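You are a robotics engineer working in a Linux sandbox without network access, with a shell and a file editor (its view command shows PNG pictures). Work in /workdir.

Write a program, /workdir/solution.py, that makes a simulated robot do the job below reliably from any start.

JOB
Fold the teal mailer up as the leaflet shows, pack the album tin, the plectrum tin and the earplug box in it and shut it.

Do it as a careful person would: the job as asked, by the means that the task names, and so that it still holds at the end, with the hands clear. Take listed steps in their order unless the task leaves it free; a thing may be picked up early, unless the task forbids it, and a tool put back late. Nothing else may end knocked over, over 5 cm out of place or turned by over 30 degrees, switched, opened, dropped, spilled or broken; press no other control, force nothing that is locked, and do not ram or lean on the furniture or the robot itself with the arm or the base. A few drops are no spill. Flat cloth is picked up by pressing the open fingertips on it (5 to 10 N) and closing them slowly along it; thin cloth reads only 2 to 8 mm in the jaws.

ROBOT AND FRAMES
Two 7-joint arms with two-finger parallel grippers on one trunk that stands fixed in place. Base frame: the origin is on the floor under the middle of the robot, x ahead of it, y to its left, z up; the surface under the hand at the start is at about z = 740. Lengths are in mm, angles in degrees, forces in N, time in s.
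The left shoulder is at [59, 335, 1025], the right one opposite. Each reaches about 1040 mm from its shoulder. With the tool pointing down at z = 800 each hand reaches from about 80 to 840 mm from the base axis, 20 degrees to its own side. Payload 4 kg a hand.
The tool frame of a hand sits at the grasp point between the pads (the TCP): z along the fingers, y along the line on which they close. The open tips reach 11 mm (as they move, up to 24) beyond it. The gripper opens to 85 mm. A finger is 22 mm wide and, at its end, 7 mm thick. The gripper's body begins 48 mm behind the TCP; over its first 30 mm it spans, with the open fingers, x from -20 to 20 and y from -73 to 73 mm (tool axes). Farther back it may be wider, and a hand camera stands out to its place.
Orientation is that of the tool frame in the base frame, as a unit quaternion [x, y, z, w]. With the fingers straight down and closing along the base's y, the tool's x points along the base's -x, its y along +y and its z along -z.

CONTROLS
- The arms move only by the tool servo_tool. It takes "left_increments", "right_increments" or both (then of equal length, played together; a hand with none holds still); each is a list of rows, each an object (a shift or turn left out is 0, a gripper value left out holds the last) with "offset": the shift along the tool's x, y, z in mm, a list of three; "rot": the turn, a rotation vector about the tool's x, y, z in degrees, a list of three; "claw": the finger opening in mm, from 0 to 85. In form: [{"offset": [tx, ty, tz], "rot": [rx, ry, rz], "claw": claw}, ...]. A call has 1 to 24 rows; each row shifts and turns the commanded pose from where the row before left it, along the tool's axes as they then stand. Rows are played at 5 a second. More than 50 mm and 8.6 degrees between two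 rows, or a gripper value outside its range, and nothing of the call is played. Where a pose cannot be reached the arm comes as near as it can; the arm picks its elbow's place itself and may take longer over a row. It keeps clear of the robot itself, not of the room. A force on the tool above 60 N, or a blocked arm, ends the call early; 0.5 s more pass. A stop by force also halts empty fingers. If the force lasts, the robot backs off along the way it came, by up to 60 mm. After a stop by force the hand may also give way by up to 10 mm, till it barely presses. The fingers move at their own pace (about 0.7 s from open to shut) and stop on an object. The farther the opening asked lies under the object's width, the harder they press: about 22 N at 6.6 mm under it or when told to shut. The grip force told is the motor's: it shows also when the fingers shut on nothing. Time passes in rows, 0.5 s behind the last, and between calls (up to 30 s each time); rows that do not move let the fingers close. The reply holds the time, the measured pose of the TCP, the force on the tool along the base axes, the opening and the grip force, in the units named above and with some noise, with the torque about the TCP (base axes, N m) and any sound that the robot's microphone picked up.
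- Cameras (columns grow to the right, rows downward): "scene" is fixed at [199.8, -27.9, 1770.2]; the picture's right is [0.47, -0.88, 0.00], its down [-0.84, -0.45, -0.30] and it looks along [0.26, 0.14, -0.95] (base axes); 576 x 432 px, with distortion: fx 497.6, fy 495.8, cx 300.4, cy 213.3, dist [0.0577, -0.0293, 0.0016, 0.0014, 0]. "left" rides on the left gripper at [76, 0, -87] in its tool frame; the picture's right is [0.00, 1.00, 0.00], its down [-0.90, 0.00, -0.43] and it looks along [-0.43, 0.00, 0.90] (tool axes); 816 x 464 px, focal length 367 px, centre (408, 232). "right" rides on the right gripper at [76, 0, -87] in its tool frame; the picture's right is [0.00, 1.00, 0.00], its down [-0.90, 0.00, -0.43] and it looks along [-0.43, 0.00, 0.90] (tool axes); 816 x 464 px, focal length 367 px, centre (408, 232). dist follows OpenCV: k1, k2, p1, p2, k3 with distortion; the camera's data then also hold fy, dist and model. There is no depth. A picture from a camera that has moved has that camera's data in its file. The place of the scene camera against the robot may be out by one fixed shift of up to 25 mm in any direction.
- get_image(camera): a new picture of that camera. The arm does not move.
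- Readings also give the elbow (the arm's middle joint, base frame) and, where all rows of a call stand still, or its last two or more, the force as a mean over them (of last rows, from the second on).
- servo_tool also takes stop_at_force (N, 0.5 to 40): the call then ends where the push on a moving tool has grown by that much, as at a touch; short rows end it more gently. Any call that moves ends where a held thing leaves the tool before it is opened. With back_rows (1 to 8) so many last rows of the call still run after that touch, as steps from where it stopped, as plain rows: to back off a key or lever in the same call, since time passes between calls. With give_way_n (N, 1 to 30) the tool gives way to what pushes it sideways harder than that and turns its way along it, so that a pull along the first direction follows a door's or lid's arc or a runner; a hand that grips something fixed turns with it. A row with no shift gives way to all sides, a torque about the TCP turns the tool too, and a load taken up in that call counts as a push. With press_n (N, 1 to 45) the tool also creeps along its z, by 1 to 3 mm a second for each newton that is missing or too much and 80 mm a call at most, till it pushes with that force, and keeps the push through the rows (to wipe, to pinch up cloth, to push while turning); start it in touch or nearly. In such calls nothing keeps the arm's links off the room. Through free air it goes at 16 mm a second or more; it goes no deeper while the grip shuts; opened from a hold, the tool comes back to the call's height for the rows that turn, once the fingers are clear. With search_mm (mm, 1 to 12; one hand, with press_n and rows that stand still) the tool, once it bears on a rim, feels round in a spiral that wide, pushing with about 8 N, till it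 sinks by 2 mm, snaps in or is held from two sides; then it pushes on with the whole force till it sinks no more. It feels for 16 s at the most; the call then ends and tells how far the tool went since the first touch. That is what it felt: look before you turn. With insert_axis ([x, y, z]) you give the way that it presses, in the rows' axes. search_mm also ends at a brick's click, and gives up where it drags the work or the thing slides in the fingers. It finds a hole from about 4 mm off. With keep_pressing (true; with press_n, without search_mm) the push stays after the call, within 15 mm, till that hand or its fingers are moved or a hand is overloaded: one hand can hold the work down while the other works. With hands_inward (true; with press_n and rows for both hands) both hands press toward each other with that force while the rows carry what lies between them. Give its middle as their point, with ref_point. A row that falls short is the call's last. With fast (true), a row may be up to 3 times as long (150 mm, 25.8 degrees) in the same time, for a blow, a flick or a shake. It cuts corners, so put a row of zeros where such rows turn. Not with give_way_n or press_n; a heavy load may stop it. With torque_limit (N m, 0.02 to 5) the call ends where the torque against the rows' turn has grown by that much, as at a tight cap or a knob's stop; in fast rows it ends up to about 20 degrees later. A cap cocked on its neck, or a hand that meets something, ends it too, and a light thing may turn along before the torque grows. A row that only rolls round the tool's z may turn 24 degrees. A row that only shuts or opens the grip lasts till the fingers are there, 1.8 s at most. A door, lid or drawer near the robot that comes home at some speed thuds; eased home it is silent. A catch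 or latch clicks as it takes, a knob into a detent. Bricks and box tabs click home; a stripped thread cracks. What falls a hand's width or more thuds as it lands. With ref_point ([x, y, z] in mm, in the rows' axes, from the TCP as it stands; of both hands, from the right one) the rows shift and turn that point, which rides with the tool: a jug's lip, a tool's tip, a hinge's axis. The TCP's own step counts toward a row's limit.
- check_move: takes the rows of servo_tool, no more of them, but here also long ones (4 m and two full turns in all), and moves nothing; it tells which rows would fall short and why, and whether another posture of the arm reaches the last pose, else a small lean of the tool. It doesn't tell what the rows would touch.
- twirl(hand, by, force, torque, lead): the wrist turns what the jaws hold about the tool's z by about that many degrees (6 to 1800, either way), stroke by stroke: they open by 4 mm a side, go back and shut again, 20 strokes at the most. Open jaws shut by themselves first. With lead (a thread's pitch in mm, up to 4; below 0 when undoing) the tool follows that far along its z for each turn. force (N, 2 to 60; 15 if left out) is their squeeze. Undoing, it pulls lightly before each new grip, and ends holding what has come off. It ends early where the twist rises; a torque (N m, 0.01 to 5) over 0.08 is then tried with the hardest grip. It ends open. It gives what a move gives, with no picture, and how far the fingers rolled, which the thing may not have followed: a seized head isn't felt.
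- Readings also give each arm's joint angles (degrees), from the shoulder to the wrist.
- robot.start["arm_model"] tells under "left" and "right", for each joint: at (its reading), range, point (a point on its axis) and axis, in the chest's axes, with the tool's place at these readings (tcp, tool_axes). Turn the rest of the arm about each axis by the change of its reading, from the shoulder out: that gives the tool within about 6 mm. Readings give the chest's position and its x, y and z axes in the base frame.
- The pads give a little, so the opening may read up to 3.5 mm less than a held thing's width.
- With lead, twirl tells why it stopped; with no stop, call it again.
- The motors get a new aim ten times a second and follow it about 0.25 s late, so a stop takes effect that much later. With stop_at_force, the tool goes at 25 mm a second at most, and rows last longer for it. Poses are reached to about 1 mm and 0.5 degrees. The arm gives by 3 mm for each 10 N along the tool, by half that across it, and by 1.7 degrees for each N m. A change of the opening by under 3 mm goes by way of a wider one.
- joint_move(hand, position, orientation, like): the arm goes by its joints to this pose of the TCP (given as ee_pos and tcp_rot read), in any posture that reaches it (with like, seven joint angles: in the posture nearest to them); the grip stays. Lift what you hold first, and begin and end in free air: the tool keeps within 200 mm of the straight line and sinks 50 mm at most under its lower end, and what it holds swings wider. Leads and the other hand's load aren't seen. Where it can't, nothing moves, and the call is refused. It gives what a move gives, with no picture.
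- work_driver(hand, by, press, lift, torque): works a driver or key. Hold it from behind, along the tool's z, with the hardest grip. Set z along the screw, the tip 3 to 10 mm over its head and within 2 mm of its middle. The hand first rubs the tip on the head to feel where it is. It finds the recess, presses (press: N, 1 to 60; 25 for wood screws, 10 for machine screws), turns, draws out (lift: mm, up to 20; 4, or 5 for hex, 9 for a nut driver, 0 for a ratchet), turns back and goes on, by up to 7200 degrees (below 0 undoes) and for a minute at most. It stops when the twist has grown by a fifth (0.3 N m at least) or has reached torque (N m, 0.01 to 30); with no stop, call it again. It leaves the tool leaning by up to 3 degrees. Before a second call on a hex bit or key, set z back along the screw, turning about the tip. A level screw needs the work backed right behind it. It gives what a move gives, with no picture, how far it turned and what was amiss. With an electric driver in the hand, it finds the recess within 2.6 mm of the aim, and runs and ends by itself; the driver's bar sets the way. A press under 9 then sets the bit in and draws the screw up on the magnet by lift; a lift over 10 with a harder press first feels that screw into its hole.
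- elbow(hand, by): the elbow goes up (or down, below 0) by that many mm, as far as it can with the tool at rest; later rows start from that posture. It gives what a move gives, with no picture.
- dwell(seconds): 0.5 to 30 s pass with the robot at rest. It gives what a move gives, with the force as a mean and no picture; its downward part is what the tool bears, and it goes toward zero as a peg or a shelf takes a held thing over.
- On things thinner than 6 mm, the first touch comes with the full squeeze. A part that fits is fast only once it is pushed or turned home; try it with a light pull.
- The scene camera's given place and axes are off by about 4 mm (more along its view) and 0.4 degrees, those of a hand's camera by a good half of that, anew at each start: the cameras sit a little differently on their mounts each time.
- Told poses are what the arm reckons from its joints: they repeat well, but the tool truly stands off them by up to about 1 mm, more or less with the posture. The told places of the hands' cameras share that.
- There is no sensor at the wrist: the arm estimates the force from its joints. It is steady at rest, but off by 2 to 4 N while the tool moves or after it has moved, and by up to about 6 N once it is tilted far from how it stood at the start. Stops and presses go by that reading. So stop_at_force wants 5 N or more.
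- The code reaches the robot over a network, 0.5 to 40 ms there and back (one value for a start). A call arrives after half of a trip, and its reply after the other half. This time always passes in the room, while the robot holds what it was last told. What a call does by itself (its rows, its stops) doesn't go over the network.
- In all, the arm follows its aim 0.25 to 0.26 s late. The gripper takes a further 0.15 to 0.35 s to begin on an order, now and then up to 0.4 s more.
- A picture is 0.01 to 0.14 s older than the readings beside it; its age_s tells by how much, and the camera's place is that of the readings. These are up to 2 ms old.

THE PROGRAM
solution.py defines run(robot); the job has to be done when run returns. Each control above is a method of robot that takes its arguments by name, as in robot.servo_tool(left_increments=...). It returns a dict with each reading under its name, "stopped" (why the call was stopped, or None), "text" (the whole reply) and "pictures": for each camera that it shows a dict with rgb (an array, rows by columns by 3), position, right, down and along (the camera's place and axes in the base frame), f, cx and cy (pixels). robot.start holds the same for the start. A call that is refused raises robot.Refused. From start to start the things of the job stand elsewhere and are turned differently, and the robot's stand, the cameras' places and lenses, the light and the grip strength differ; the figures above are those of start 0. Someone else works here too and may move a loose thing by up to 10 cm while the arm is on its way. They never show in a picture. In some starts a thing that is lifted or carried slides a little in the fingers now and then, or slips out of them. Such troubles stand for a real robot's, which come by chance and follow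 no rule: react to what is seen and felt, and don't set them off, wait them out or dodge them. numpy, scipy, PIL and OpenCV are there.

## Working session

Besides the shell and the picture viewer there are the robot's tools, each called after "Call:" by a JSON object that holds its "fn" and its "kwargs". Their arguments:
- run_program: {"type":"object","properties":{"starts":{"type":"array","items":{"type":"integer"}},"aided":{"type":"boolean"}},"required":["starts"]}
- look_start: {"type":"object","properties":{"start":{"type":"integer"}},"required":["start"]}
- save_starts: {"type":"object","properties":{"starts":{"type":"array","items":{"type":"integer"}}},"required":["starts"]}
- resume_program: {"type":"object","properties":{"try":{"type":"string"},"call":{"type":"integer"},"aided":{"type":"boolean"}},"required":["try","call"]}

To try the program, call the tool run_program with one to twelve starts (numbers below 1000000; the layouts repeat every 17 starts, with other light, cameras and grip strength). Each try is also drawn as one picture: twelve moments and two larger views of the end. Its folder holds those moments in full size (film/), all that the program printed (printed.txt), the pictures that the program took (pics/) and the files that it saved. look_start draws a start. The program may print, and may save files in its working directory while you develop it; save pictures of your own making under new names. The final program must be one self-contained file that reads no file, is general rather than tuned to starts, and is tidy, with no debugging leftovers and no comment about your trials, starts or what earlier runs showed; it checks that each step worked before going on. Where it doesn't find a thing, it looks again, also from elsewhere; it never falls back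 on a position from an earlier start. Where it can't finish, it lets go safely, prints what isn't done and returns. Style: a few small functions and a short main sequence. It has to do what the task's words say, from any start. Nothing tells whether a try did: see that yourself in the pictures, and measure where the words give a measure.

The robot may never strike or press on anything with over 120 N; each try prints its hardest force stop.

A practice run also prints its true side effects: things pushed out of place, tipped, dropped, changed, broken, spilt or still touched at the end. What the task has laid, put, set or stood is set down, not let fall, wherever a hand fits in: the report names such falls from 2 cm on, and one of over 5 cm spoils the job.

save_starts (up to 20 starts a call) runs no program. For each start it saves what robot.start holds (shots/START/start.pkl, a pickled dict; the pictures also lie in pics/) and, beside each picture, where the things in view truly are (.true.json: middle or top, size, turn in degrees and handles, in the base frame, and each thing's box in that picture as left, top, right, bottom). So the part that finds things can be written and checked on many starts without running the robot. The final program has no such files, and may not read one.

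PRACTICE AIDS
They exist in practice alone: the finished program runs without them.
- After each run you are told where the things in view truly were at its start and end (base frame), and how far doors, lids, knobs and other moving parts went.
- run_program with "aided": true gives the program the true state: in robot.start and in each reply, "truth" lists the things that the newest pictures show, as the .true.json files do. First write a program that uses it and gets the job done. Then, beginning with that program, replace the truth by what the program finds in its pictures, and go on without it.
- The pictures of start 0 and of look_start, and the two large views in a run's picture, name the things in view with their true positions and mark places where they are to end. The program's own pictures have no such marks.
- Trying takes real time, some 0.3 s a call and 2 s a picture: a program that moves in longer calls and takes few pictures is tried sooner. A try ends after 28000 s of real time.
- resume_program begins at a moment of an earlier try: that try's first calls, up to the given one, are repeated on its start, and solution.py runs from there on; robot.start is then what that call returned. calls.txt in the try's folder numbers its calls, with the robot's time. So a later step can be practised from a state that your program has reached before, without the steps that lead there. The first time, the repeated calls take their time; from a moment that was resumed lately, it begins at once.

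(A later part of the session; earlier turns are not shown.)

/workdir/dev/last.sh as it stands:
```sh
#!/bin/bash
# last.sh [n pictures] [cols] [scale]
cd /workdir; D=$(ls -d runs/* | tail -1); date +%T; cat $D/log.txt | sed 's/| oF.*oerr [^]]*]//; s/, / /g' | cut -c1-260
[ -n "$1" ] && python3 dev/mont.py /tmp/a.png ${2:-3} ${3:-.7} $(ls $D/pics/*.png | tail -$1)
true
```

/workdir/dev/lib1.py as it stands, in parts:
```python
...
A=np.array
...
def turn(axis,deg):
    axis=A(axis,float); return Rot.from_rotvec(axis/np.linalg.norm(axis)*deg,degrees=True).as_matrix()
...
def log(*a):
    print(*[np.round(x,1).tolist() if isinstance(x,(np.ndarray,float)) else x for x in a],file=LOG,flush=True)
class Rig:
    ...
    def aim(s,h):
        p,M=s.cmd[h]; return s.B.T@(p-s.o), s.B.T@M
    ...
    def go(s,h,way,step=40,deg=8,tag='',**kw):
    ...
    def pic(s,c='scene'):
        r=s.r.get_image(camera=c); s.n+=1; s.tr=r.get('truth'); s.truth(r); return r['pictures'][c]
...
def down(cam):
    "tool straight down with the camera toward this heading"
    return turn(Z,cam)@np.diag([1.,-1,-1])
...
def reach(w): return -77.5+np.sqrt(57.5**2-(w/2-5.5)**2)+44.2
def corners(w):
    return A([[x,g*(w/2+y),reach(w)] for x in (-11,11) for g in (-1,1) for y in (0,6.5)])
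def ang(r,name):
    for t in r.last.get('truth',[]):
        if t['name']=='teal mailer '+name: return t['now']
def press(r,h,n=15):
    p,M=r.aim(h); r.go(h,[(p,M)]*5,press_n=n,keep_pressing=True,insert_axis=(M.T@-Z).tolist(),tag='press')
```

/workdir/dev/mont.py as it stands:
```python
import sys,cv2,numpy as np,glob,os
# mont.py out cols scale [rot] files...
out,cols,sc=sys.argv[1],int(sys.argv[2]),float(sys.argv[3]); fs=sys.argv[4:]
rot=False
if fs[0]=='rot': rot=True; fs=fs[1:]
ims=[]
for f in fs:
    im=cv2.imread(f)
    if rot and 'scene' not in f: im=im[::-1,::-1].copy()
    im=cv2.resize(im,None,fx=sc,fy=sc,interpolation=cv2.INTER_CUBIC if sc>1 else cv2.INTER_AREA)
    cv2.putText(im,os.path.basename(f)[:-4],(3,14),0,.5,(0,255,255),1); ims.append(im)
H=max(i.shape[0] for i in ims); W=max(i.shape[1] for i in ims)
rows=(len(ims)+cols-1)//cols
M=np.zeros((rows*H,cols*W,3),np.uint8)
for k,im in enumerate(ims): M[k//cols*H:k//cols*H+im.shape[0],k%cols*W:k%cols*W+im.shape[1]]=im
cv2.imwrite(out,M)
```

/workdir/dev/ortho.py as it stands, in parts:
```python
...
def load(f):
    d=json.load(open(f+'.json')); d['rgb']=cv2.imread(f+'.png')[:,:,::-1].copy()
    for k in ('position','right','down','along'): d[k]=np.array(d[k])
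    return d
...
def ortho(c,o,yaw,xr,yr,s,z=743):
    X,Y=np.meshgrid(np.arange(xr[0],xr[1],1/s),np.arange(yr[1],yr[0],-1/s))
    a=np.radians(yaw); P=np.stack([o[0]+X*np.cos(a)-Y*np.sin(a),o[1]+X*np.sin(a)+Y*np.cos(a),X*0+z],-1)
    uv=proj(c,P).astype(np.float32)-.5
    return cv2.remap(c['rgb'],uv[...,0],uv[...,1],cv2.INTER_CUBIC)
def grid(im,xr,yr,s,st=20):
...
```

```bash
/workdir/dev/last.sh 2 2
```

```text
13:46:28
1 press left p [-68.7 9.5 24.1] err [0.1 0.1 -1.3] F [-3.2 -4.4 24.8] w 0.0 
2  right p [25.5 -142.4 24.0] err [0.5 -0.4 1.1] F [0.3 -0.9 1.5] w 0.0 
3  right p [25.8 -135.5 23.9] err [0.8 -4.5 0.7] F [-0.5 -6.8 4.3] w 0.0 
4  right p [26.8 -132.6 39.0] err [1.8 -3.6 -2.1] F [1.3 -7.8 -1.0] w 0.0 
11.0
5  right p [25.6 -122.6 57.5] err [0.6 -0.1 0.4] F [0.4 -3.5 -0.2] w 0.0 
0.0
6  right p [25.4 -112.6 70.8] err [0.4 -0.7 -0.0] F [-0.6 -2.1 0.3] w 0.0 
0.0
7  right p [25.6 -98.7 81.9] err [0.6 -0.5 0.5] F [-1.4 -1.5 1.4] w 0.0 
0.0
8  right p [25.9 -149.2 28.6] err [0.9 0.7 0.2] F [-1.5 -1.1 0.9] w 0.0 
rest 0.0
rest 0.0
   T ([475.0 48.0 741.0] -88.0 0) low=0 fw=0 lbe=0 lwt=-0 rfe=-0 lfe=0 bw=0 liw=-0 llw=0 row=0 l=-0
10  right p [25.7 -101.3 58.6] err [0.7 -0.9 -0.7] F [0.5 -1.5 0.6] w 0.0 
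0.0
11  right p [25.7 -81.9 63.8] err [0.7 -0.9 -0.1] F [-1.3 -4.5 -0.3] w 0.0 
0.0
12  right p [25.7 -126.2 63.4] err [0.7 -0.2 -0.5] F [-0.3 -3.8 1.6] w 0.0 
rest 0.0
13  right p [25.9 -67.0 63.1] err [0.9 -1.0 -0.8] F [-0.0 -1.6 1.6] w 0.0 
0.0
14  right p [26.0 -126.7 64.1] err [1.0 -0.7 0.2] F [-1.3 -2.5 -0.7] w 0.0 
rest 0.0
15  right p [26.3 -46.6 63.4] err [1.3 -0.6 -0.5] F [-2.4 -3.6 1.0] w 0.0 
0.0
16  right p [25.8 -126.7 64.0] err [0.8 -0.7 0.1] F [-0.8 -2.8 -0.2] w 0.0 
rest 0.0
17  right p [26.1 -26.6 63.8] err [1.1 -0.6 -0.1] F [-0.9 -0.9 0.3] w 0.0 
0.0
18  right p [25.7 -126.4 63.2] err [0.7 -0.4 -0.7] F [0.9 0.2 1.8] w 0.0 
rest 0.0
rest 0.0
   T ([475.0 48.0 741.0] -88.0 0) low=0 fw=0 lbe=0 lwt=-0 lfe=0 bw=0 rfe=-0 liw=-0 row=0 llw=0 l=-0
```

```bash
cd /workdir; cat dev/lib1.py > solution.py; cat >> solution.py <<'EOF'
def run(robot):
    r=Rig(robot); r.o=A([473.2,48.4,740]); r.B=turn(Z,-88.4)
    press(r,'left',30)
    M=down(90); w=0
    c=corners(w)@M.T
    off=A([0,c[:,1].max(),c[:,2].min()])
    P=lambda y,z:(A([25,y,z])-off,M,w)
    Q=lambda rad,a:P(-54-rad*np.cos(np.radians(a)),rad*np.sin(np.radians(a)))
    fw=lambda t='':log(t,ang(r,'front wall'),r.last['truth'][0]['centre'])
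    r.go('right',[P(-131,25)]*2+[P(-131,3),P(-131,-1),P(-131,-1),P(-125,-.7),P(-122,-.7),P(-120,-.7),Q(66,4),Q(66,8)]); fw()
    for t in (.5,.5,1,2): r.last=robot.dwell(seconds=t); fw('dwell')
    r.go('right',[P(-131,15)]*2+[P(-131,3),P(-131,-1),P(-131,-1),P(-125,-.7),P(-122,-.7),P(-119,-.7),P(-119,-.7)]+[Q(65,a) for a in (4,12,24,36,48,60,70)]); fw('quick')
    r.go('right',[Q(85,70),Q(85,30),Q(85,3)]); fw('rest')
    if ang(r,'front wall')<10:
        w=64
        def H(yA,zA,roll,yaw,lean=0):
            M=turn(X,lean)@turn(Z,yaw)@turn(Y,roll)@down(90)
            return (A([-35,yA,zA])-M@A([11,-35,reach(w)]),M,w)
        log(down(90))
        r.go('right',[H(-131,25,0,-6)]*3+[H(-131,3,-1,-6),H(-131,-1,-1,-6),H(-131,-1,-1,-6),H(-125,-.7,-1,-6),H(-121,-.7,-1,-6),H(-118,-.7,-1,-6)]); fw('A on')
        r.go('right',[H(-118,5,3,-6),H(-117,11,8,-4),H(-119,13,9,2),H(-123,13,9,6)]); fw('B on')
        def G(rad,a,lean=0):
            M=turn(X,lean)@turn(Z,6)@turn(Y,9)@down(90); a=np.radians(a)
            return (A([35,-54-rad*np.cos(a),rad*np.sin(a)])-M@A([11,35,reach(w)-10]),M,w)
        for a in (20,30,40,50,60,70): r.go('right',[G(66,a-5),G(66,a)]); fw(a)
        r.go('right',[G(95,60),G(95,30),Q(85,8),Q(85,3)]); fw('rest'); w=0
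    r.last=robot.dwell(seconds=5); fw('rest')
    r.pic('left')
    if ang(r,'front wall')<10: return
    r.go('right',[Q(85,3),Q(70,5),Q(55,25),Q(50,45)]); fw()
    for y in (-70,-55,-35,-15):
        r.go('right',[P(y,40)],step=10); fw()
        r.go('right',[P(-115,40)],step=10); fw('rest')
    r.last=robot.dwell(seconds=10); fw('rest')
    r.pic('left')
EOF
```

```text
(no output)
```

Call:
{"fn": "resume_program", "kwargs": {"try": "005_start13", "call": 35, "aided": true}}

```text
start 13: the program ran to its end; ended at 129 s after 30 calls; force stops 0; side effects: order box is still touched; picture: runs/009_start13/film.png
truly, at the start (base frame, mm): teal mailer middle [473.0, 48.0, 741.0], turned -88.0 degrees; album tin middle [436.0, 395.0, 748.0], turned 75.0 degrees; teal mailer inside top [477.0, 49.0, 743.0], turned -88.0 degrees; plectrum tin middle [600.0, 241.0, 748.0], turned -81.0 degrees; earplug box middle [405.0, -233.0, 748.0], turned -56.0 degrees; teal mailer right wall top middle [478.0, -109.0, 741.0], turned to 0.0 degrees (shut 90.0, open 0.0); teal mailer right back ear middle [564.0, -53.0, 741.0], turned to 0.0 degrees (shut 90.0, open 0.0); teal mailer right inner wall middle [479.0, -148.0, 741.0], turned to 0.0 degrees (shut 90.0, open 0.0); teal mailer right outer wall middle [477.0, -70.0, 741.0], turned to -0.0 degrees (shut 90.0, open 0.0); teal mailer right lid wing middle [653.0, -45.0, 741.0], turned to 0.0 degrees (shut 90.0, open 0.0); teal mailer right front ear middle [388.0, -58.0, 741.0], turned to -0.0 degrees (shut 90.0, open 0.0); teal mailer back wall middle [563.0, 51.0, 741.0], turned to -0.0 degrees (shut 90.0, open 0.0); teal mailer left inner wall middle [468.0, 244.0, 741.0], turned to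 0.0 degrees (shut 90.0, open 0.0); teal mailer lid middle [651.0, 53.0, 741.0], turned to -0.0 degrees (shut 90.0, open 0.0); teal mailer front wall middle [384.0, 46.0, 741.0], turned to 0.0 degrees (shut 90.0, open 0.0); teal mailer left wall top middle [469.0, 206.0, 741.0], turned to 0.0 degrees (shut 90.0, open 0.0)
truly, at the end (base frame, mm): teal mailer middle [480.0, 48.0, 741.0], turned -86.0 degrees; album tin middle [436.0, 395.0, 748.0], turned 75.0 degrees; teal mailer inside top [484.0, 48.0, 743.0], turned -86.0 degrees; plectrum tin middle [600.0, 241.0, 748.0], turned -81.0 degrees; earplug box middle [405.0, -233.0, 748.0], turned -56.0 degrees; teal mailer left outer wall middle [471.0, 166.0, 742.0], turned to 0.0 degrees (shut 90.0, open 0.0); teal mailer front wall middle [396.0, 41.0, 760.0], turned to 31.4 degrees (shut 90.0, open 0.0); teal mailer left back ear middle [560.0, 158.0, 742.0], turned to 0.0 degrees (shut 90.0, open 0.0); teal mailer left wall top middle [468.0, 205.0, 742.0], turned to -0.0 degrees (shut 90.0, open 0.0); teal mailer left front ear middle [389.0, 145.0, 759.0], turned to 0.0 degrees (shut 90.0, open 0.0); teal mailer back wall middle [569.0, 55.0, 742.0], turned to 0.0 degrees (shut 90.0, open 0.0); teal mailer right front ear middle [405.0, -62.0, 759.0], turned to -0.0 degrees (shut 90.0, open 0.0); teal mailer left inner wall middle [465.0, 243.0, 742.0], turned to -0.0 degrees (shut 90.0, open 0.0); teal mailer left lid wing middle [649.0, 160.0, 742.0], turned to 0.0 degrees (shut 90.0, open 0.0); teal mailer right outer wall middle [489.0, -71.0, 742.0], turned to 0.4 degrees (shut 90.0, open 0.0); teal mailer lid middle [657.0, 62.0, 742.0], turned to -0.0 degrees (shut 90.0, open 0.0)
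truly, parts that move: teal mailer right wall top turns from 90 (shut) to 0 (open) degrees: 0 at the start, 0 to 0 on the way, -0 at the end; teal mailer right back ear turns from 90 (shut) to 0 (open) degrees: 0 at the start, 0 to 0 on the way, 0 at the end; teal mailer right inner wall turns from 90 (shut) to 0 (open) degrees: 0 at the start, 0 to 0 on the way, 0 at the end; teal mailer right outer wall turns from 90 (shut) to 0 (open) degrees: -0 at the start, -0 to 0.4 on the way, 0.4 at the end; teal mailer right lid wing turns from 90 (shut) to 0 (open) degrees: 0 at the start, 0 to 0 on the way, 0 at the end; teal mailer right front ear turns from 90 (shut) to 0 (open) degrees: -0 at the start, -0 to -0 on the way, -0 at the end; teal mailer back wall turns from 90 (shut) to 0 (open) degrees: -0 at the start, -0 to -0 on the way, 0 at the end; teal mailer left inner wall turns from 90 (shut) to 0 (open) degrees: 0 at the start, 0 to 0 on the way, -0 at the end
```

```bash
/workdir/dev/last.sh 2 2
```

```text
13:50:37
1 press left p [-68.8 9.5 24.1] err [0.0 0.1 -1.3] F [-4.3 -5.4 31.4] w 0.0 
2  right p [26.0 -134.9 32.1] err [1.0 -4.5 -1.0] F [0.3 -7.7 0.4] w 0.0 
 6.4 [473.0 48.0 741.0]
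dwell 6.4 [474.0 48.0 741.0]
dwell 6.4 [474.0 48.0 741.0]
dwell 6.4 [474.0 48.0 741.0]
dwell 6.4 [474.0 48.0 741.0]
3  right p [26.4 -87.6 85.4] err [1.4 -0.3 0.4] F [-0.1 -1.9 2.4] w 0.0 
quick 0.1 [475.0 48.0 741.0]
4  right p [25.6 -149.4 29.2] err [0.6 0.5 0.8] F [0.1 -1.5 0.8] w 0.0 
rest 0.1 [475.0 48.0 741.0]
[[0.0 1.0 0.0] [1.0 -0.0 0.0] [0.0 0.0 -1.0]]
5  right p [-1.2 -137.2 18.4] err [0.4 -4.7 0.8] F [0.9 -9.7 4.2] w 64.5 
A on 0.1 [475.0 48.0 741.0]
6  right p [5.6 -133.8 23.5] err [2.3 -3.8 -1.5] F [0.6 -9.9 -0.9] w 64.9 
B on 8.5 [477.0 48.0 741.0]
7  right p [4.8 -132.9 34.2] err [1.8 -2.4 -1.5] F [-0.3 -6.5 -2.9] w 64.0 
20 12.4 [477.0 48.0 741.0]
8  right p [4.7 -129.6 44.9] err [1.7 -4.0 -1.2] F [0.9 -8.1 -0.7] w 64.5 
30 21.4 [477.0 48.0 741.0]
9  right p [5.0 -123.9 55.5] err [2.1 -4.9 -0.0] F [1.5 -11.3 1.5] w 64.5 
40 30.8 [477.0 48.0 741.0]
10  right p [5.0 -116.2 64.6] err [2.0 -5.3 0.9] F [3.6 -13.4 4.4] w 64.9 
50 40.1 [478.0 48.0 741.0]
11  right p [3.6 -105.1 71.9] err [0.6 -3.7 1.6] F [0.4 -10.9 3.9] w 64.9 
60 52.9 [478.0 48.0 741.0]
12  right p [3.3 -92.3 76.5] err [0.4 -1.3 1.4] F [-1.9 -6.5 3.9] w 64.5 
70 65.4 [479.0 48.0 741.0]
13  right p [25.8 -150.1 29.1] err [0.8 -0.2 0.7] F [-1.9 -2.5 3.3] w 64.5 
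rest 29.0 [479.0 48.0 741.0]
rest 29.0 [479.0 48.0 741.0]
   T ([479.0 48.0 741.0] -86.0 0) low=0 fw=29 lbe=0 lwt=-0 lfe=0 bw=0 rfe=-0 liw=-0 llw=0 l=-0 row=0
15  right p [25.8 -102.3 60.5] err [0.8 -1.9 1.2] F [0.3 -4.2 2.3] w 0.0 
 53.2 [479.0 48.0 741.0]
16  right p [25.3 -82.4 65.6] err [0.3 -1.4 1.7] F [-0.3 -5.1 2.6] w 0.0 
 71.7 [479.0 48.0 741.0]
17  right p [26.4 -126.1 64.4] err [1.4 -0.1 0.5] F [0.6 -1.1 0.5] w 0.0 
rest 33.2 [479.0 48.0 741.0]
18  right p [26.2 -66.4 64.9] err [1.2 -0.4 1.0] F [-1.3 -3.1 1.5] w 0.0 
 31.4 [480.0 48.0 741.0]
19  right p [25.9 -126.5 64.5] err [0.9 -0.5 0.6] F [0.4 -0.4 0.6] w 0.0 
rest 31.4 [480.0 48.0 741.0]
20  right p [25.9 -46.3 64.1] err [0.9 -0.3 0.2] F [-1.2 -0.4 2.1] w 0.0 
 31.4 [480.0 48.0 741.0]
21  right p [25.9 -126.1 64.6] err [0.9 -0.1 0.7] F [-0.8 -0.9 1.5] w 0.0 
rest 31.4 [480.0 48.0 741.0]
22  right p [26.6 -26.0 64.2] err [1.6 0.0 0.3] F [-1.3 -2.0 0.7] w 0.0 
 31.4 [480.0 48.0 741.0]
23  right p [26.1 -126.4 64.8] err [1.1 -0.4 0.9] F [-1.4 1.2 0.6] w 0.0 
rest 31.4 [480.0 48.0 741.0]
rest 31.4 [480.0 48.0 741.0]
   T ([480.0 48.0 741.0] -86.0 0) low=0 fw=31.4 lbe=0 lwt=-0 lfe=0 bw=0 rfe=-0 liw=-0 llw=0 row=0.4 l=-0
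```

```bash
cd /workdir; tail -3 runs/009_start13/calls.txt; cat dev/lib1.py > solution.py; cat >> solution.py <<'EOF'
def run(robot):
    r=Rig(robot); r.o=A([480,48,740]); r.B=turn(Z,-85.7)
    p,M=r.aim('left'); r.go('left',[(p+20*Z,M),(p+[0,40,20],M),(p+[0,40,2],M)])
    press(r,'left',20)
    M=down(90); w=0
    def Q(rad,a):
        M=down(90); c=corners(0)@M.T; a=np.radians(a); n=A([0,np.sin(a),np.cos(a)])
        return (A([45,-54-rad*np.cos(a),1.3+rad*np.sin(a)])-1.3*n-A([0,11,-23.9]),M,0)
    fw=lambda t='':log(t,ang(r,'front wall'),r.last['truth'][0]['centre'],r.last['truth'][0]['tilt'])
    r.go('right',[Q(85,20),Q(85,5),Q(55,20)]); a0=20
    for a in (90,90,110,130,145):
        r.go('right',[Q(58,b) for b in np.linspace(a0,a,10)]); fw()
        a0=a-75
        r.go('right',[Q(62,b) for b in np.linspace(a,a0,10)]); fw('rest')
        if a==110:
            r.go('right',[Q(58,b) for b in np.linspace(a0,a,10)]); fw()
            r.last=robot.dwell(seconds=10)
            r.go('right',[Q(62,b) for b in np.linspace(a,a0,10)]); fw('rest after hold')
    for t in (10,30): r.last=robot.dwell(seconds=t); fw('rest')
    r.pic('left')
EOF
```

```text
63 118.1 s servo_tool
64 128.6 s dwell
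65 128.6 s get_image
```

Call:
{"fn": "resume_program", "kwargs": {"try": "009_start13", "call": 65, "aided": true}}

```text
start 13: the program ran to its end; ended at 214 s after 19 calls; force stops 0; side effects: order box is still touched; order box back is still touched; picture: runs/010_start13/film.png
truly, at the start (base frame, mm): teal mailer middle [473.0, 48.0, 741.0], turned -88.0 degrees; album tin middle [436.0, 395.0, 748.0], turned 75.0 degrees; teal mailer inside top [477.0, 49.0, 743.0], turned -88.0 degrees; plectrum tin middle [600.0, 241.0, 748.0], turned -81.0 degrees; earplug box middle [405.0, -233.0, 748.0], turned -56.0 degrees; teal mailer right wall top middle [478.0, -109.0, 741.0], turned to 0.0 degrees (shut 90.0, open 0.0); teal mailer right back ear middle [564.0, -53.0, 741.0], turned to 0.0 degrees (shut 90.0, open 0.0); teal mailer right inner wall middle [479.0, -148.0, 741.0], turned to 0.0 degrees (shut 90.0, open 0.0); teal mailer right outer wall middle [477.0, -70.0, 741.0], turned to -0.0 degrees (shut 90.0, open 0.0); teal mailer right lid wing middle [653.0, -45.0, 741.0], turned to 0.0 degrees (shut 90.0, open 0.0); teal mailer right front ear middle [388.0, -58.0, 741.0], turned to -0.0 degrees (shut 90.0, open 0.0); teal mailer back wall middle [563.0, 51.0, 741.0], turned to -0.0 degrees (shut 90.0, open 0.0); teal mailer left inner wall middle [468.0, 244.0, 741.0], turned to 0.0 degrees (shut 90.0, open 0.0); teal mailer lid middle [651.0, 53.0, 741.0], turned to -0.0 degrees (shut 90.0, open 0.0); teal mailer front wall middle [384.0, 46.0, 741.0], turned to 0.0 degrees (shut 90.0, open 0.0); teal mailer left wall top middle [469.0, 206.0, 741.0], turned to 0.0 degrees (shut 90.0, open 0.0)
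truly, at the end (base frame, mm): teal mailer middle [486.0, 45.0, 742.0], turned -82.0 degrees; album tin middle [436.0, 395.0, 748.0], turned 75.0 degrees; teal mailer inside top [490.0, 45.0, 743.0], turned -82.0 degrees; earplug box middle [405.0, -233.0, 748.0], turned -56.0 degrees; teal mailer left back ear middle [559.0, 160.0, 742.0], turned to 0.1 degrees (shut 90.0, open 0.0); teal mailer front wall middle [421.0, 36.0, 775.0], turned to 70.8 degrees (shut 90.0, open 0.0); teal mailer left outer wall middle [470.0, 163.0, 742.0], turned to 0.0 degrees (shut 90.0, open 0.0); teal mailer back wall middle [575.0, 57.0, 741.0], turned to 0.0 degrees (shut 90.0, open 0.0); teal mailer right front ear middle [435.0, -67.0, 774.0], turned to -1.0 degrees (shut 90.0, open 0.0); teal mailer left wall top middle [465.0, 201.0, 742.0], turned to -0.0 degrees (shut 90.0, open 0.0); teal mailer left front ear middle [407.0, 139.0, 774.0], turned to -1.0 degrees (shut 90.0, open 0.0); teal mailer left lid wing middle [648.0, 166.0, 742.0], turned to 0.0 degrees (shut 90.0, open 0.0); teal mailer left inner wall middle [460.0, 239.0, 742.0], turned to -0.0 degrees (shut 90.0, open 0.0); teal mailer lid middle [662.0, 69.0, 742.0], turned to -0.0 degrees (shut 90.0, open 0.0); teal mailer right outer wall middle [502.0, -73.0, 742.0], turned to 0.5 degrees (shut 90.0, open 0.0); teal mailer right wall top middle [508.0, -112.0, 742.0], turned to -0.1 degrees (shut 90.0, open 0.0)
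truly, parts that move: teal mailer right wall top turns from 90 (shut) to 0 (open) degrees: 0 at the start, -0.1 to 0 on the way, -0.1 at the end; teal mailer right back ear turns from 90 (shut) to 0 (open) degrees: 0 at the start, 0 to 0 on the way, 0 at the end; teal mailer right inner wall turns from 90 (shut) to 0 (open) degrees: 0 at the start, 0 to 0 on the way, 0 at the end; teal mailer right outer wall turns from 90 (shut) to 0 (open) degrees: -0 at the start, -0 to 0.5 on the way, 0.5 at the end; teal mailer right lid wing turns from 90 (shut) to 0 (open) degrees: 0 at the start, 0 to 0 on the way, 0 at the end; teal mailer right front ear turns from 90 (shut) to 0 (open) degrees: -0 at the start, -5.4 to -0 on the way, -1 at the end; teal mailer back wall turns from 90 (shut) to 0 (open) degrees: -0 at the start, -0 to 1.5 on the way, 0 at the end; teal mailer left inner wall turns from 90 (shut) to 0 (open) degrees: 0 at the start, 0 to 0 on the way, -0 at the end
```

```bash
/workdir/dev/last.sh 2 2
```

```text
13:57:08
1  left p [-69.0 46.1 23.8] err [-0.7 -3.0 -1.9] F [-5.1 -7.3 26.5] w 0.0 
2 press left p [-69.0 46.2 24.1] err [-0.7 -2.9 -1.6] F [-3.9 -5.7 19.7] w 0.0 
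3  right p [44.7 -118.7 42.9] err [-0.3 -1.6 0.1] F [-1.6 -6.0 1.8] w 0.0 
4  right p [44.8 -66.8 82.8] err [-0.2 -0.5 -0.4] F [-0.5 -6.2 0.9] w 0.0 
 85.3 [482.0 47.0 743.0] 1
5  right p [44.4 -125.3 39.7] err [-0.6 -0.1 -0.3] F [-0.6 -1.6 0.8] w 0.0 
rest 40.9 [482.0 47.0 742.0] 0
6  right p [44.7 -66.5 83.4] err [-0.3 -0.2 0.2] F [-0.8 -4.9 1.1] w 0.0 
 86.2 [483.0 46.0 742.0] 0
7  right p [45.1 -125.3 39.8] err [0.1 -0.1 -0.2] F [-1.4 -0.5 1.3] w 0.0 
rest 43.1 [483.0 46.0 742.0] 0
8  right p [45.1 -45.9 80.8] err [0.1 0.5 0.7] F [-1.3 -6.8 3.6] w 0.0 
 105.2 [484.0 46.0 742.0] 0
9  right p [45.1 -115.9 60.0] err [0.1 0.6 0.3] F [-0.5 -0.9 1.5] w 0.0 
rest 51.3 [484.0 46.0 742.0] 0
10  right p [44.4 -46.1 80.6] err [-0.6 0.3 0.5] F [0.2 -4.3 1.5] w 0.0 
 104.8 [484.0 46.0 741.0] 0
11  right p [44.7 -115.9 60.2] err [-0.3 0.7 0.5] F [-2.9 -2.5 2.1] w 0.0 
rest after hold 60.2 [485.0 46.0 742.0] 0
12  right p [44.7 -27.5 71.1] err [-0.3 1.2 0.6] F [-0.9 -3.2 1.9] w 0.0 
 125.5 [485.0 46.0 741.0] 0
13  right p [44.6 -100.5 75.4] err [-0.4 1.1 0.2] F [-1.7 -1.8 0.5] w 0.0 
rest 64.8 [485.0 45.0 742.0] 0
14  right p [43.8 -18.4 62.5] err [-1.2 -0.2 3.0] F [-1.6 -6.5 8.5] w 0.0 
 138.2 [485.0 45.0 741.0] 0
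15  right p [44.5 -86.8 83.5] err [-0.5 0.6 0.5] F [-1.0 1.6 0.9] w 0.0 
rest 70.8 [486.0 45.0 742.0] 0
rest 70.8 [486.0 45.0 742.0] 0
rest 70.8 [486.0 45.0 742.0] 0
   T ([486.0 45.0 742.0] -82.0 0) lbe=0.1 fw=70.8 low=0 bw=0 rfe=-1 lwt=-0 lfe=-1 llw=0 liw=-0 l=-0 row=0.5
```

```bash
cd /workdir; cat dev/lib1.py > solution.py; cat >> solution.py <<'EOF'
def run(robot):
    r=Rig(robot); r.o=A([480,48,740]); r.B=turn(Z,-85.7)
    p,M=r.aim('left'); r.go('left',[(p+20*Z,M),(p+[-95,20,20],M),(p+[-95,20,2],M)])
    press(r,'left',25)
    def Q(rad,a):
        M=down(90); c=corners(0)@M.T; a=np.radians(a); n=A([0,np.sin(a),np.cos(a)])
        return (A([25,-54-rad*np.cos(a),1.3+rad*np.sin(a)])-1.3*n-A([0,11 if a<3 else -11,-23.9]),M,0)
    fw=lambda t='':log(t,ang(r,'front wall'),r.last['truth'][0]['centre'],r.last['truth'][0]['yaw'],r.last['truth'][0]['tilt'])
    r.go('right',[Q(85,20),Q(85,5),Q(55,20)]); a0=20
    for a,t in ((110,0),(110,3),(110,6),(110,10),(110,20),(110,40),(150,0),(165,0)):
        r.go('right',[Q(58,b) for b in np.linspace(a0,a,10)]); fw()
        for _ in range(2*bool(t)): r.last=robot.dwell(seconds=t/2)
        a0=a*.4
        r.go('right',[Q(62,b) for b in np.linspace(a,a0,6)]); fw('rest %d'%t)
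EOF
python3 - <<'EOF'
import sys; sys.path.insert(0,'dev')
from ortho import *
ims=[]
for s in range(17):
    c=load(f'shots/{s}/pics/000_scene'); xr,yr=(-600,600),(100,950)
    im=grid(ortho(c,(0,0),-90,xr,yr,.37,z=741),xr,yr,.37,100); cv2.putText(im,str(s),(30,40),0,.8,(0,255,255),2); ims.append(im)
ims+=[ims[0]*0]*3
cv2.imwrite('/tmp/b.png',np.vstack([np.hstack(ims[i:i+4]) for i in range(0,20,4)]))
EOF
```

```text
(no output)
```

Call:
{"fn": "resume_program", "kwargs": {"try": "009_start13", "call": 65, "aided": true}}

```text
start 13: the program ran to its end; ended at 251 s after 29 calls; force stops 0; side effects: order box left side is still touched; order box left roll is still touched; order box left inner is still touched; picture: runs/011_start13/film.png
truly, at the start (base frame, mm): teal mailer middle [473.0, 48.0, 741.0], turned -88.0 degrees; album tin middle [436.0, 395.0, 748.0], turned 75.0 degrees; teal mailer inside top [477.0, 49.0, 743.0], turned -88.0 degrees; plectrum tin middle [600.0, 241.0, 748.0], turned -81.0 degrees; earplug box middle [405.0, -233.0, 748.0], turned -56.0 degrees; teal mailer right wall top middle [478.0, -109.0, 741.0], turned to 0.0 degrees (shut 90.0, open 0.0); teal mailer right back ear middle [564.0, -53.0, 741.0], turned to 0.0 degrees (shut 90.0, open 0.0); teal mailer right inner wall middle [479.0, -148.0, 741.0], turned to 0.0 degrees (shut 90.0, open 0.0); teal mailer right outer wall middle [477.0, -70.0, 741.0], turned to -0.0 degrees (shut 90.0, open 0.0); teal mailer right lid wing middle [653.0, -45.0, 741.0], turned to 0.0 degrees (shut 90.0, open 0.0); teal mailer right front ear middle [388.0, -58.0, 741.0], turned to -0.0 degrees (shut 90.0, open 0.0); teal mailer back wall middle [563.0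, 51.0, 741.0], turned to -0.0 degrees (shut 90.0, open 0.0); teal mailer left inner wall middle [468.0, 244.0, 741.0], turned to 0.0 degrees (shut 90.0, open 0.0); teal mailer lid middle [651.0, 53.0, 741.0], turned to -0.0 degrees (shut 90.0, open 0.0); teal mailer front wall middle [384.0, 46.0, 741.0], turned to 0.0 degrees (shut 90.0, open 0.0); teal mailer left wall top middle [469.0, 206.0, 741.0], turned to 0.0 degrees (shut 90.0, open 0.0)
truly, at the end (base frame, mm): teal mailer middle [495.0, 48.0, 742.0], turned -81.0 degrees; album tin middle [436.0, 395.0, 748.0], turned 75.0 degrees; teal mailer inside top [499.0, 48.0, 743.0], turned -81.0 degrees; plectrum tin middle [600.0, 241.0, 748.0], turned -81.0 degrees; earplug box middle [405.0, -233.0, 748.0], turned -56.0 degrees; teal mailer left wall top middle [469.0, 203.0, 741.0], turned to 0.5 degrees (shut 90.0, open 0.0); teal mailer left inner wall middle [463.0, 241.0, 742.0], turned to -0.1 degrees (shut 90.0, open 0.0); teal mailer left outer wall middle [475.0, 165.0, 741.0], turned to -0.1 degrees (shut 90.0, open 0.0); teal mailer front wall middle [433.0, 37.0, 776.0], turned to 75.7 degrees (shut 90.0, open 0.0); teal mailer left back ear middle [565.0, 164.0, 742.0], turned to 0.4 degrees (shut 90.0, open 0.0); teal mailer right front ear middle [450.0, -65.0, 774.0], turned to -0.9 degrees (shut 90.0, open 0.0); teal mailer left front ear middle [416.0, 140.0, 774.0], turned to -1.5 degrees (shut 90.0, open 0.0); teal mailer left lid wing middle [653.0, 173.0, 742.0], turned to 0.4 degrees (shut 90.0, open 0.0); teal mailer right outer wall middle [514.0, -70.0, 742.0], turned to 0.0 degrees (shut 90.0, open 0.0); teal mailer back wall middle [583.0, 62.0, 742.0], turned to 0.2 degrees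 (shut 90.0, open 0.0); teal mailer right wall top middle [520.0, -108.0, 742.0], turned to 0.1 degrees (shut 90.0, open 0.0)
truly, parts that move: teal mailer right wall top turns from 90 (shut) to 0 (open) degrees: 0 at the start, 0 to 0.1 on the way, 0.1 at the end; teal mailer right back ear turns from 90 (shut) to 0 (open) degrees: 0 at the start, 0 to 0.1 on the way, 0.1 at the end; teal mailer right inner wall turns from 90 (shut) to 0 (open) degrees: 0 at the start, 0 to 0 on the way, 0 at the end; teal mailer right outer wall turns from 90 (shut) to 0 (open) degrees: -0 at the start, -0 to 0.4 on the way, 0 at the end; teal mailer right lid wing turns from 90 (shut) to 0 (open) degrees: 0 at the start, 0 to 0 on the way, 0 at the end; teal mailer right front ear turns from 90 (shut) to 0 (open) degrees: -0 at the start, -8.6 to -0 on the way, -0.9 at the end; teal mailer back wall turns from 90 (shut) to 0 (open) degrees: -0 at the start, -0 to 0.2 on the way, 0.2 at the end; teal mailer left inner wall turns from 90 (shut) to 0 (open) degrees: 0 at the start, -0.3 to 0 on the way, -0.1 at the end
```

```bash
/workdir/dev/last.sh
```

```text
14:04:04
1  left p [-164.7 27.5 24.2] err [-1.3 -1.6 -1.8] F [-1.7 -3.2 24.5] w 0.0 
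2 press left p [-164.8 27.5 24.2] err [-1.4 -1.6 -1.8] F [-1.5 -2.8 24.5] w 0.0 
3  right p [24.7 -119.1 42.7] err [-0.3 -2.0 -0.1] F [-1.4 -5.3 3.1] w 0.0 
4  right p [24.9 -46.2 80.3] err [-0.1 0.2 0.2] F [-0.5 -6.4 1.5] w 0.0 
 105.4 [484.0 47.0 742.0] -84.0 0
5  right p [25.4 -110.0 66.9] err [0.4 0.5 -0.4] F [-1.0 -1.1 2.0] w 0.0 
rest 0 51.3 [485.0 47.0 742.0] -84.0 0
6  right p [25.2 -46.8 80.7] err [0.2 -0.4 0.6] F [-1.6 -4.8 3.7] w 0.0 
 104.3 [485.0 47.0 742.0] -84.0 0
7  right p [25.0 -109.9 67.1] err [0.0 0.6 -0.2] F [-0.3 -2.5 1.6] w 0.0 
rest 3 58.8 [485.0 47.0 742.0] -84.0 0
8  right p [24.9 -45.6 80.5] err [-0.1 0.8 0.4] F [-1.6 -4.5 3.2] w 0.0 
 105.1 [485.0 47.0 742.0] -84.0 0
9  right p [25.1 -109.8 66.7] err [0.1 0.7 -0.6] F [-2.3 -1.9 0.9] w 0.0 
rest 6 60.6 [486.0 47.0 742.0] -84.0 0
10  right p [25.0 -45.8 80.3] err [0.0 0.6 0.2] F [-1.6 -3.3 3.2] w 0.0 
 104.6 [486.0 47.0 742.0] -84.0 0
11  right p [25.1 -109.9 67.2] err [0.1 0.6 -0.1] F [-0.7 -2.1 1.2] w 0.0 
rest 10 60.7 [486.0 47.0 742.0] -83.0 0
12  right p [24.8 -45.5 80.6] err [-0.2 0.9 0.5] F [-0.5 -3.0 1.4] w 0.0 
 103.9 [486.0 47.0 742.0] -83.0 0
13  right p [24.6 -110.0 66.3] err [-0.4 0.5 -1.0] F [-1.6 -1.8 1.4] w 0.0 
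rest 20 60.7 [487.0 47.0 742.0] -83.0 0
14  right p [25.2 -45.2 80.3] err [0.2 1.2 0.2] F [-1.8 -4.9 0.9] w 0.0 
 103.3 [487.0 47.0 742.0] -83.0 0
15  right p [25.3 -109.7 67.3] err [0.3 0.8 -0.0] F [0.5 -1.1 1.2] w 0.0 
rest 40 60.7 [488.0 47.0 742.0] -83.0 0
16  right p [24.9 -16.1 60.1] err [-0.1 -0.7 4.8] F [0.9 -7.2 11.6] w 0.0 
 139.6 [488.0 47.0 742.0] -83.0 0
17  right p [25.1 -95.8 77.9] err [0.1 1.4 -0.3] F [-1.4 -2.0 0.1] w 0.0 
rest 0 70.4 [489.0 47.0 742.0] -82.0 0
18  right p [24.5 -12.6 56.2] err [-0.5 -3.3 14.7] F [6.8 -17.9 30.7] w 0.0 
 144.0 [490.0 47.0 741.0] -82.0 0
19  right p [25.2 -90.1 80.8] err [0.2 1.3 -0.5] F [-1.2 -0.8 1.4] w 0.0 
rest 0 75.7 [495.0 48.0 742.0] -81.0 0
```

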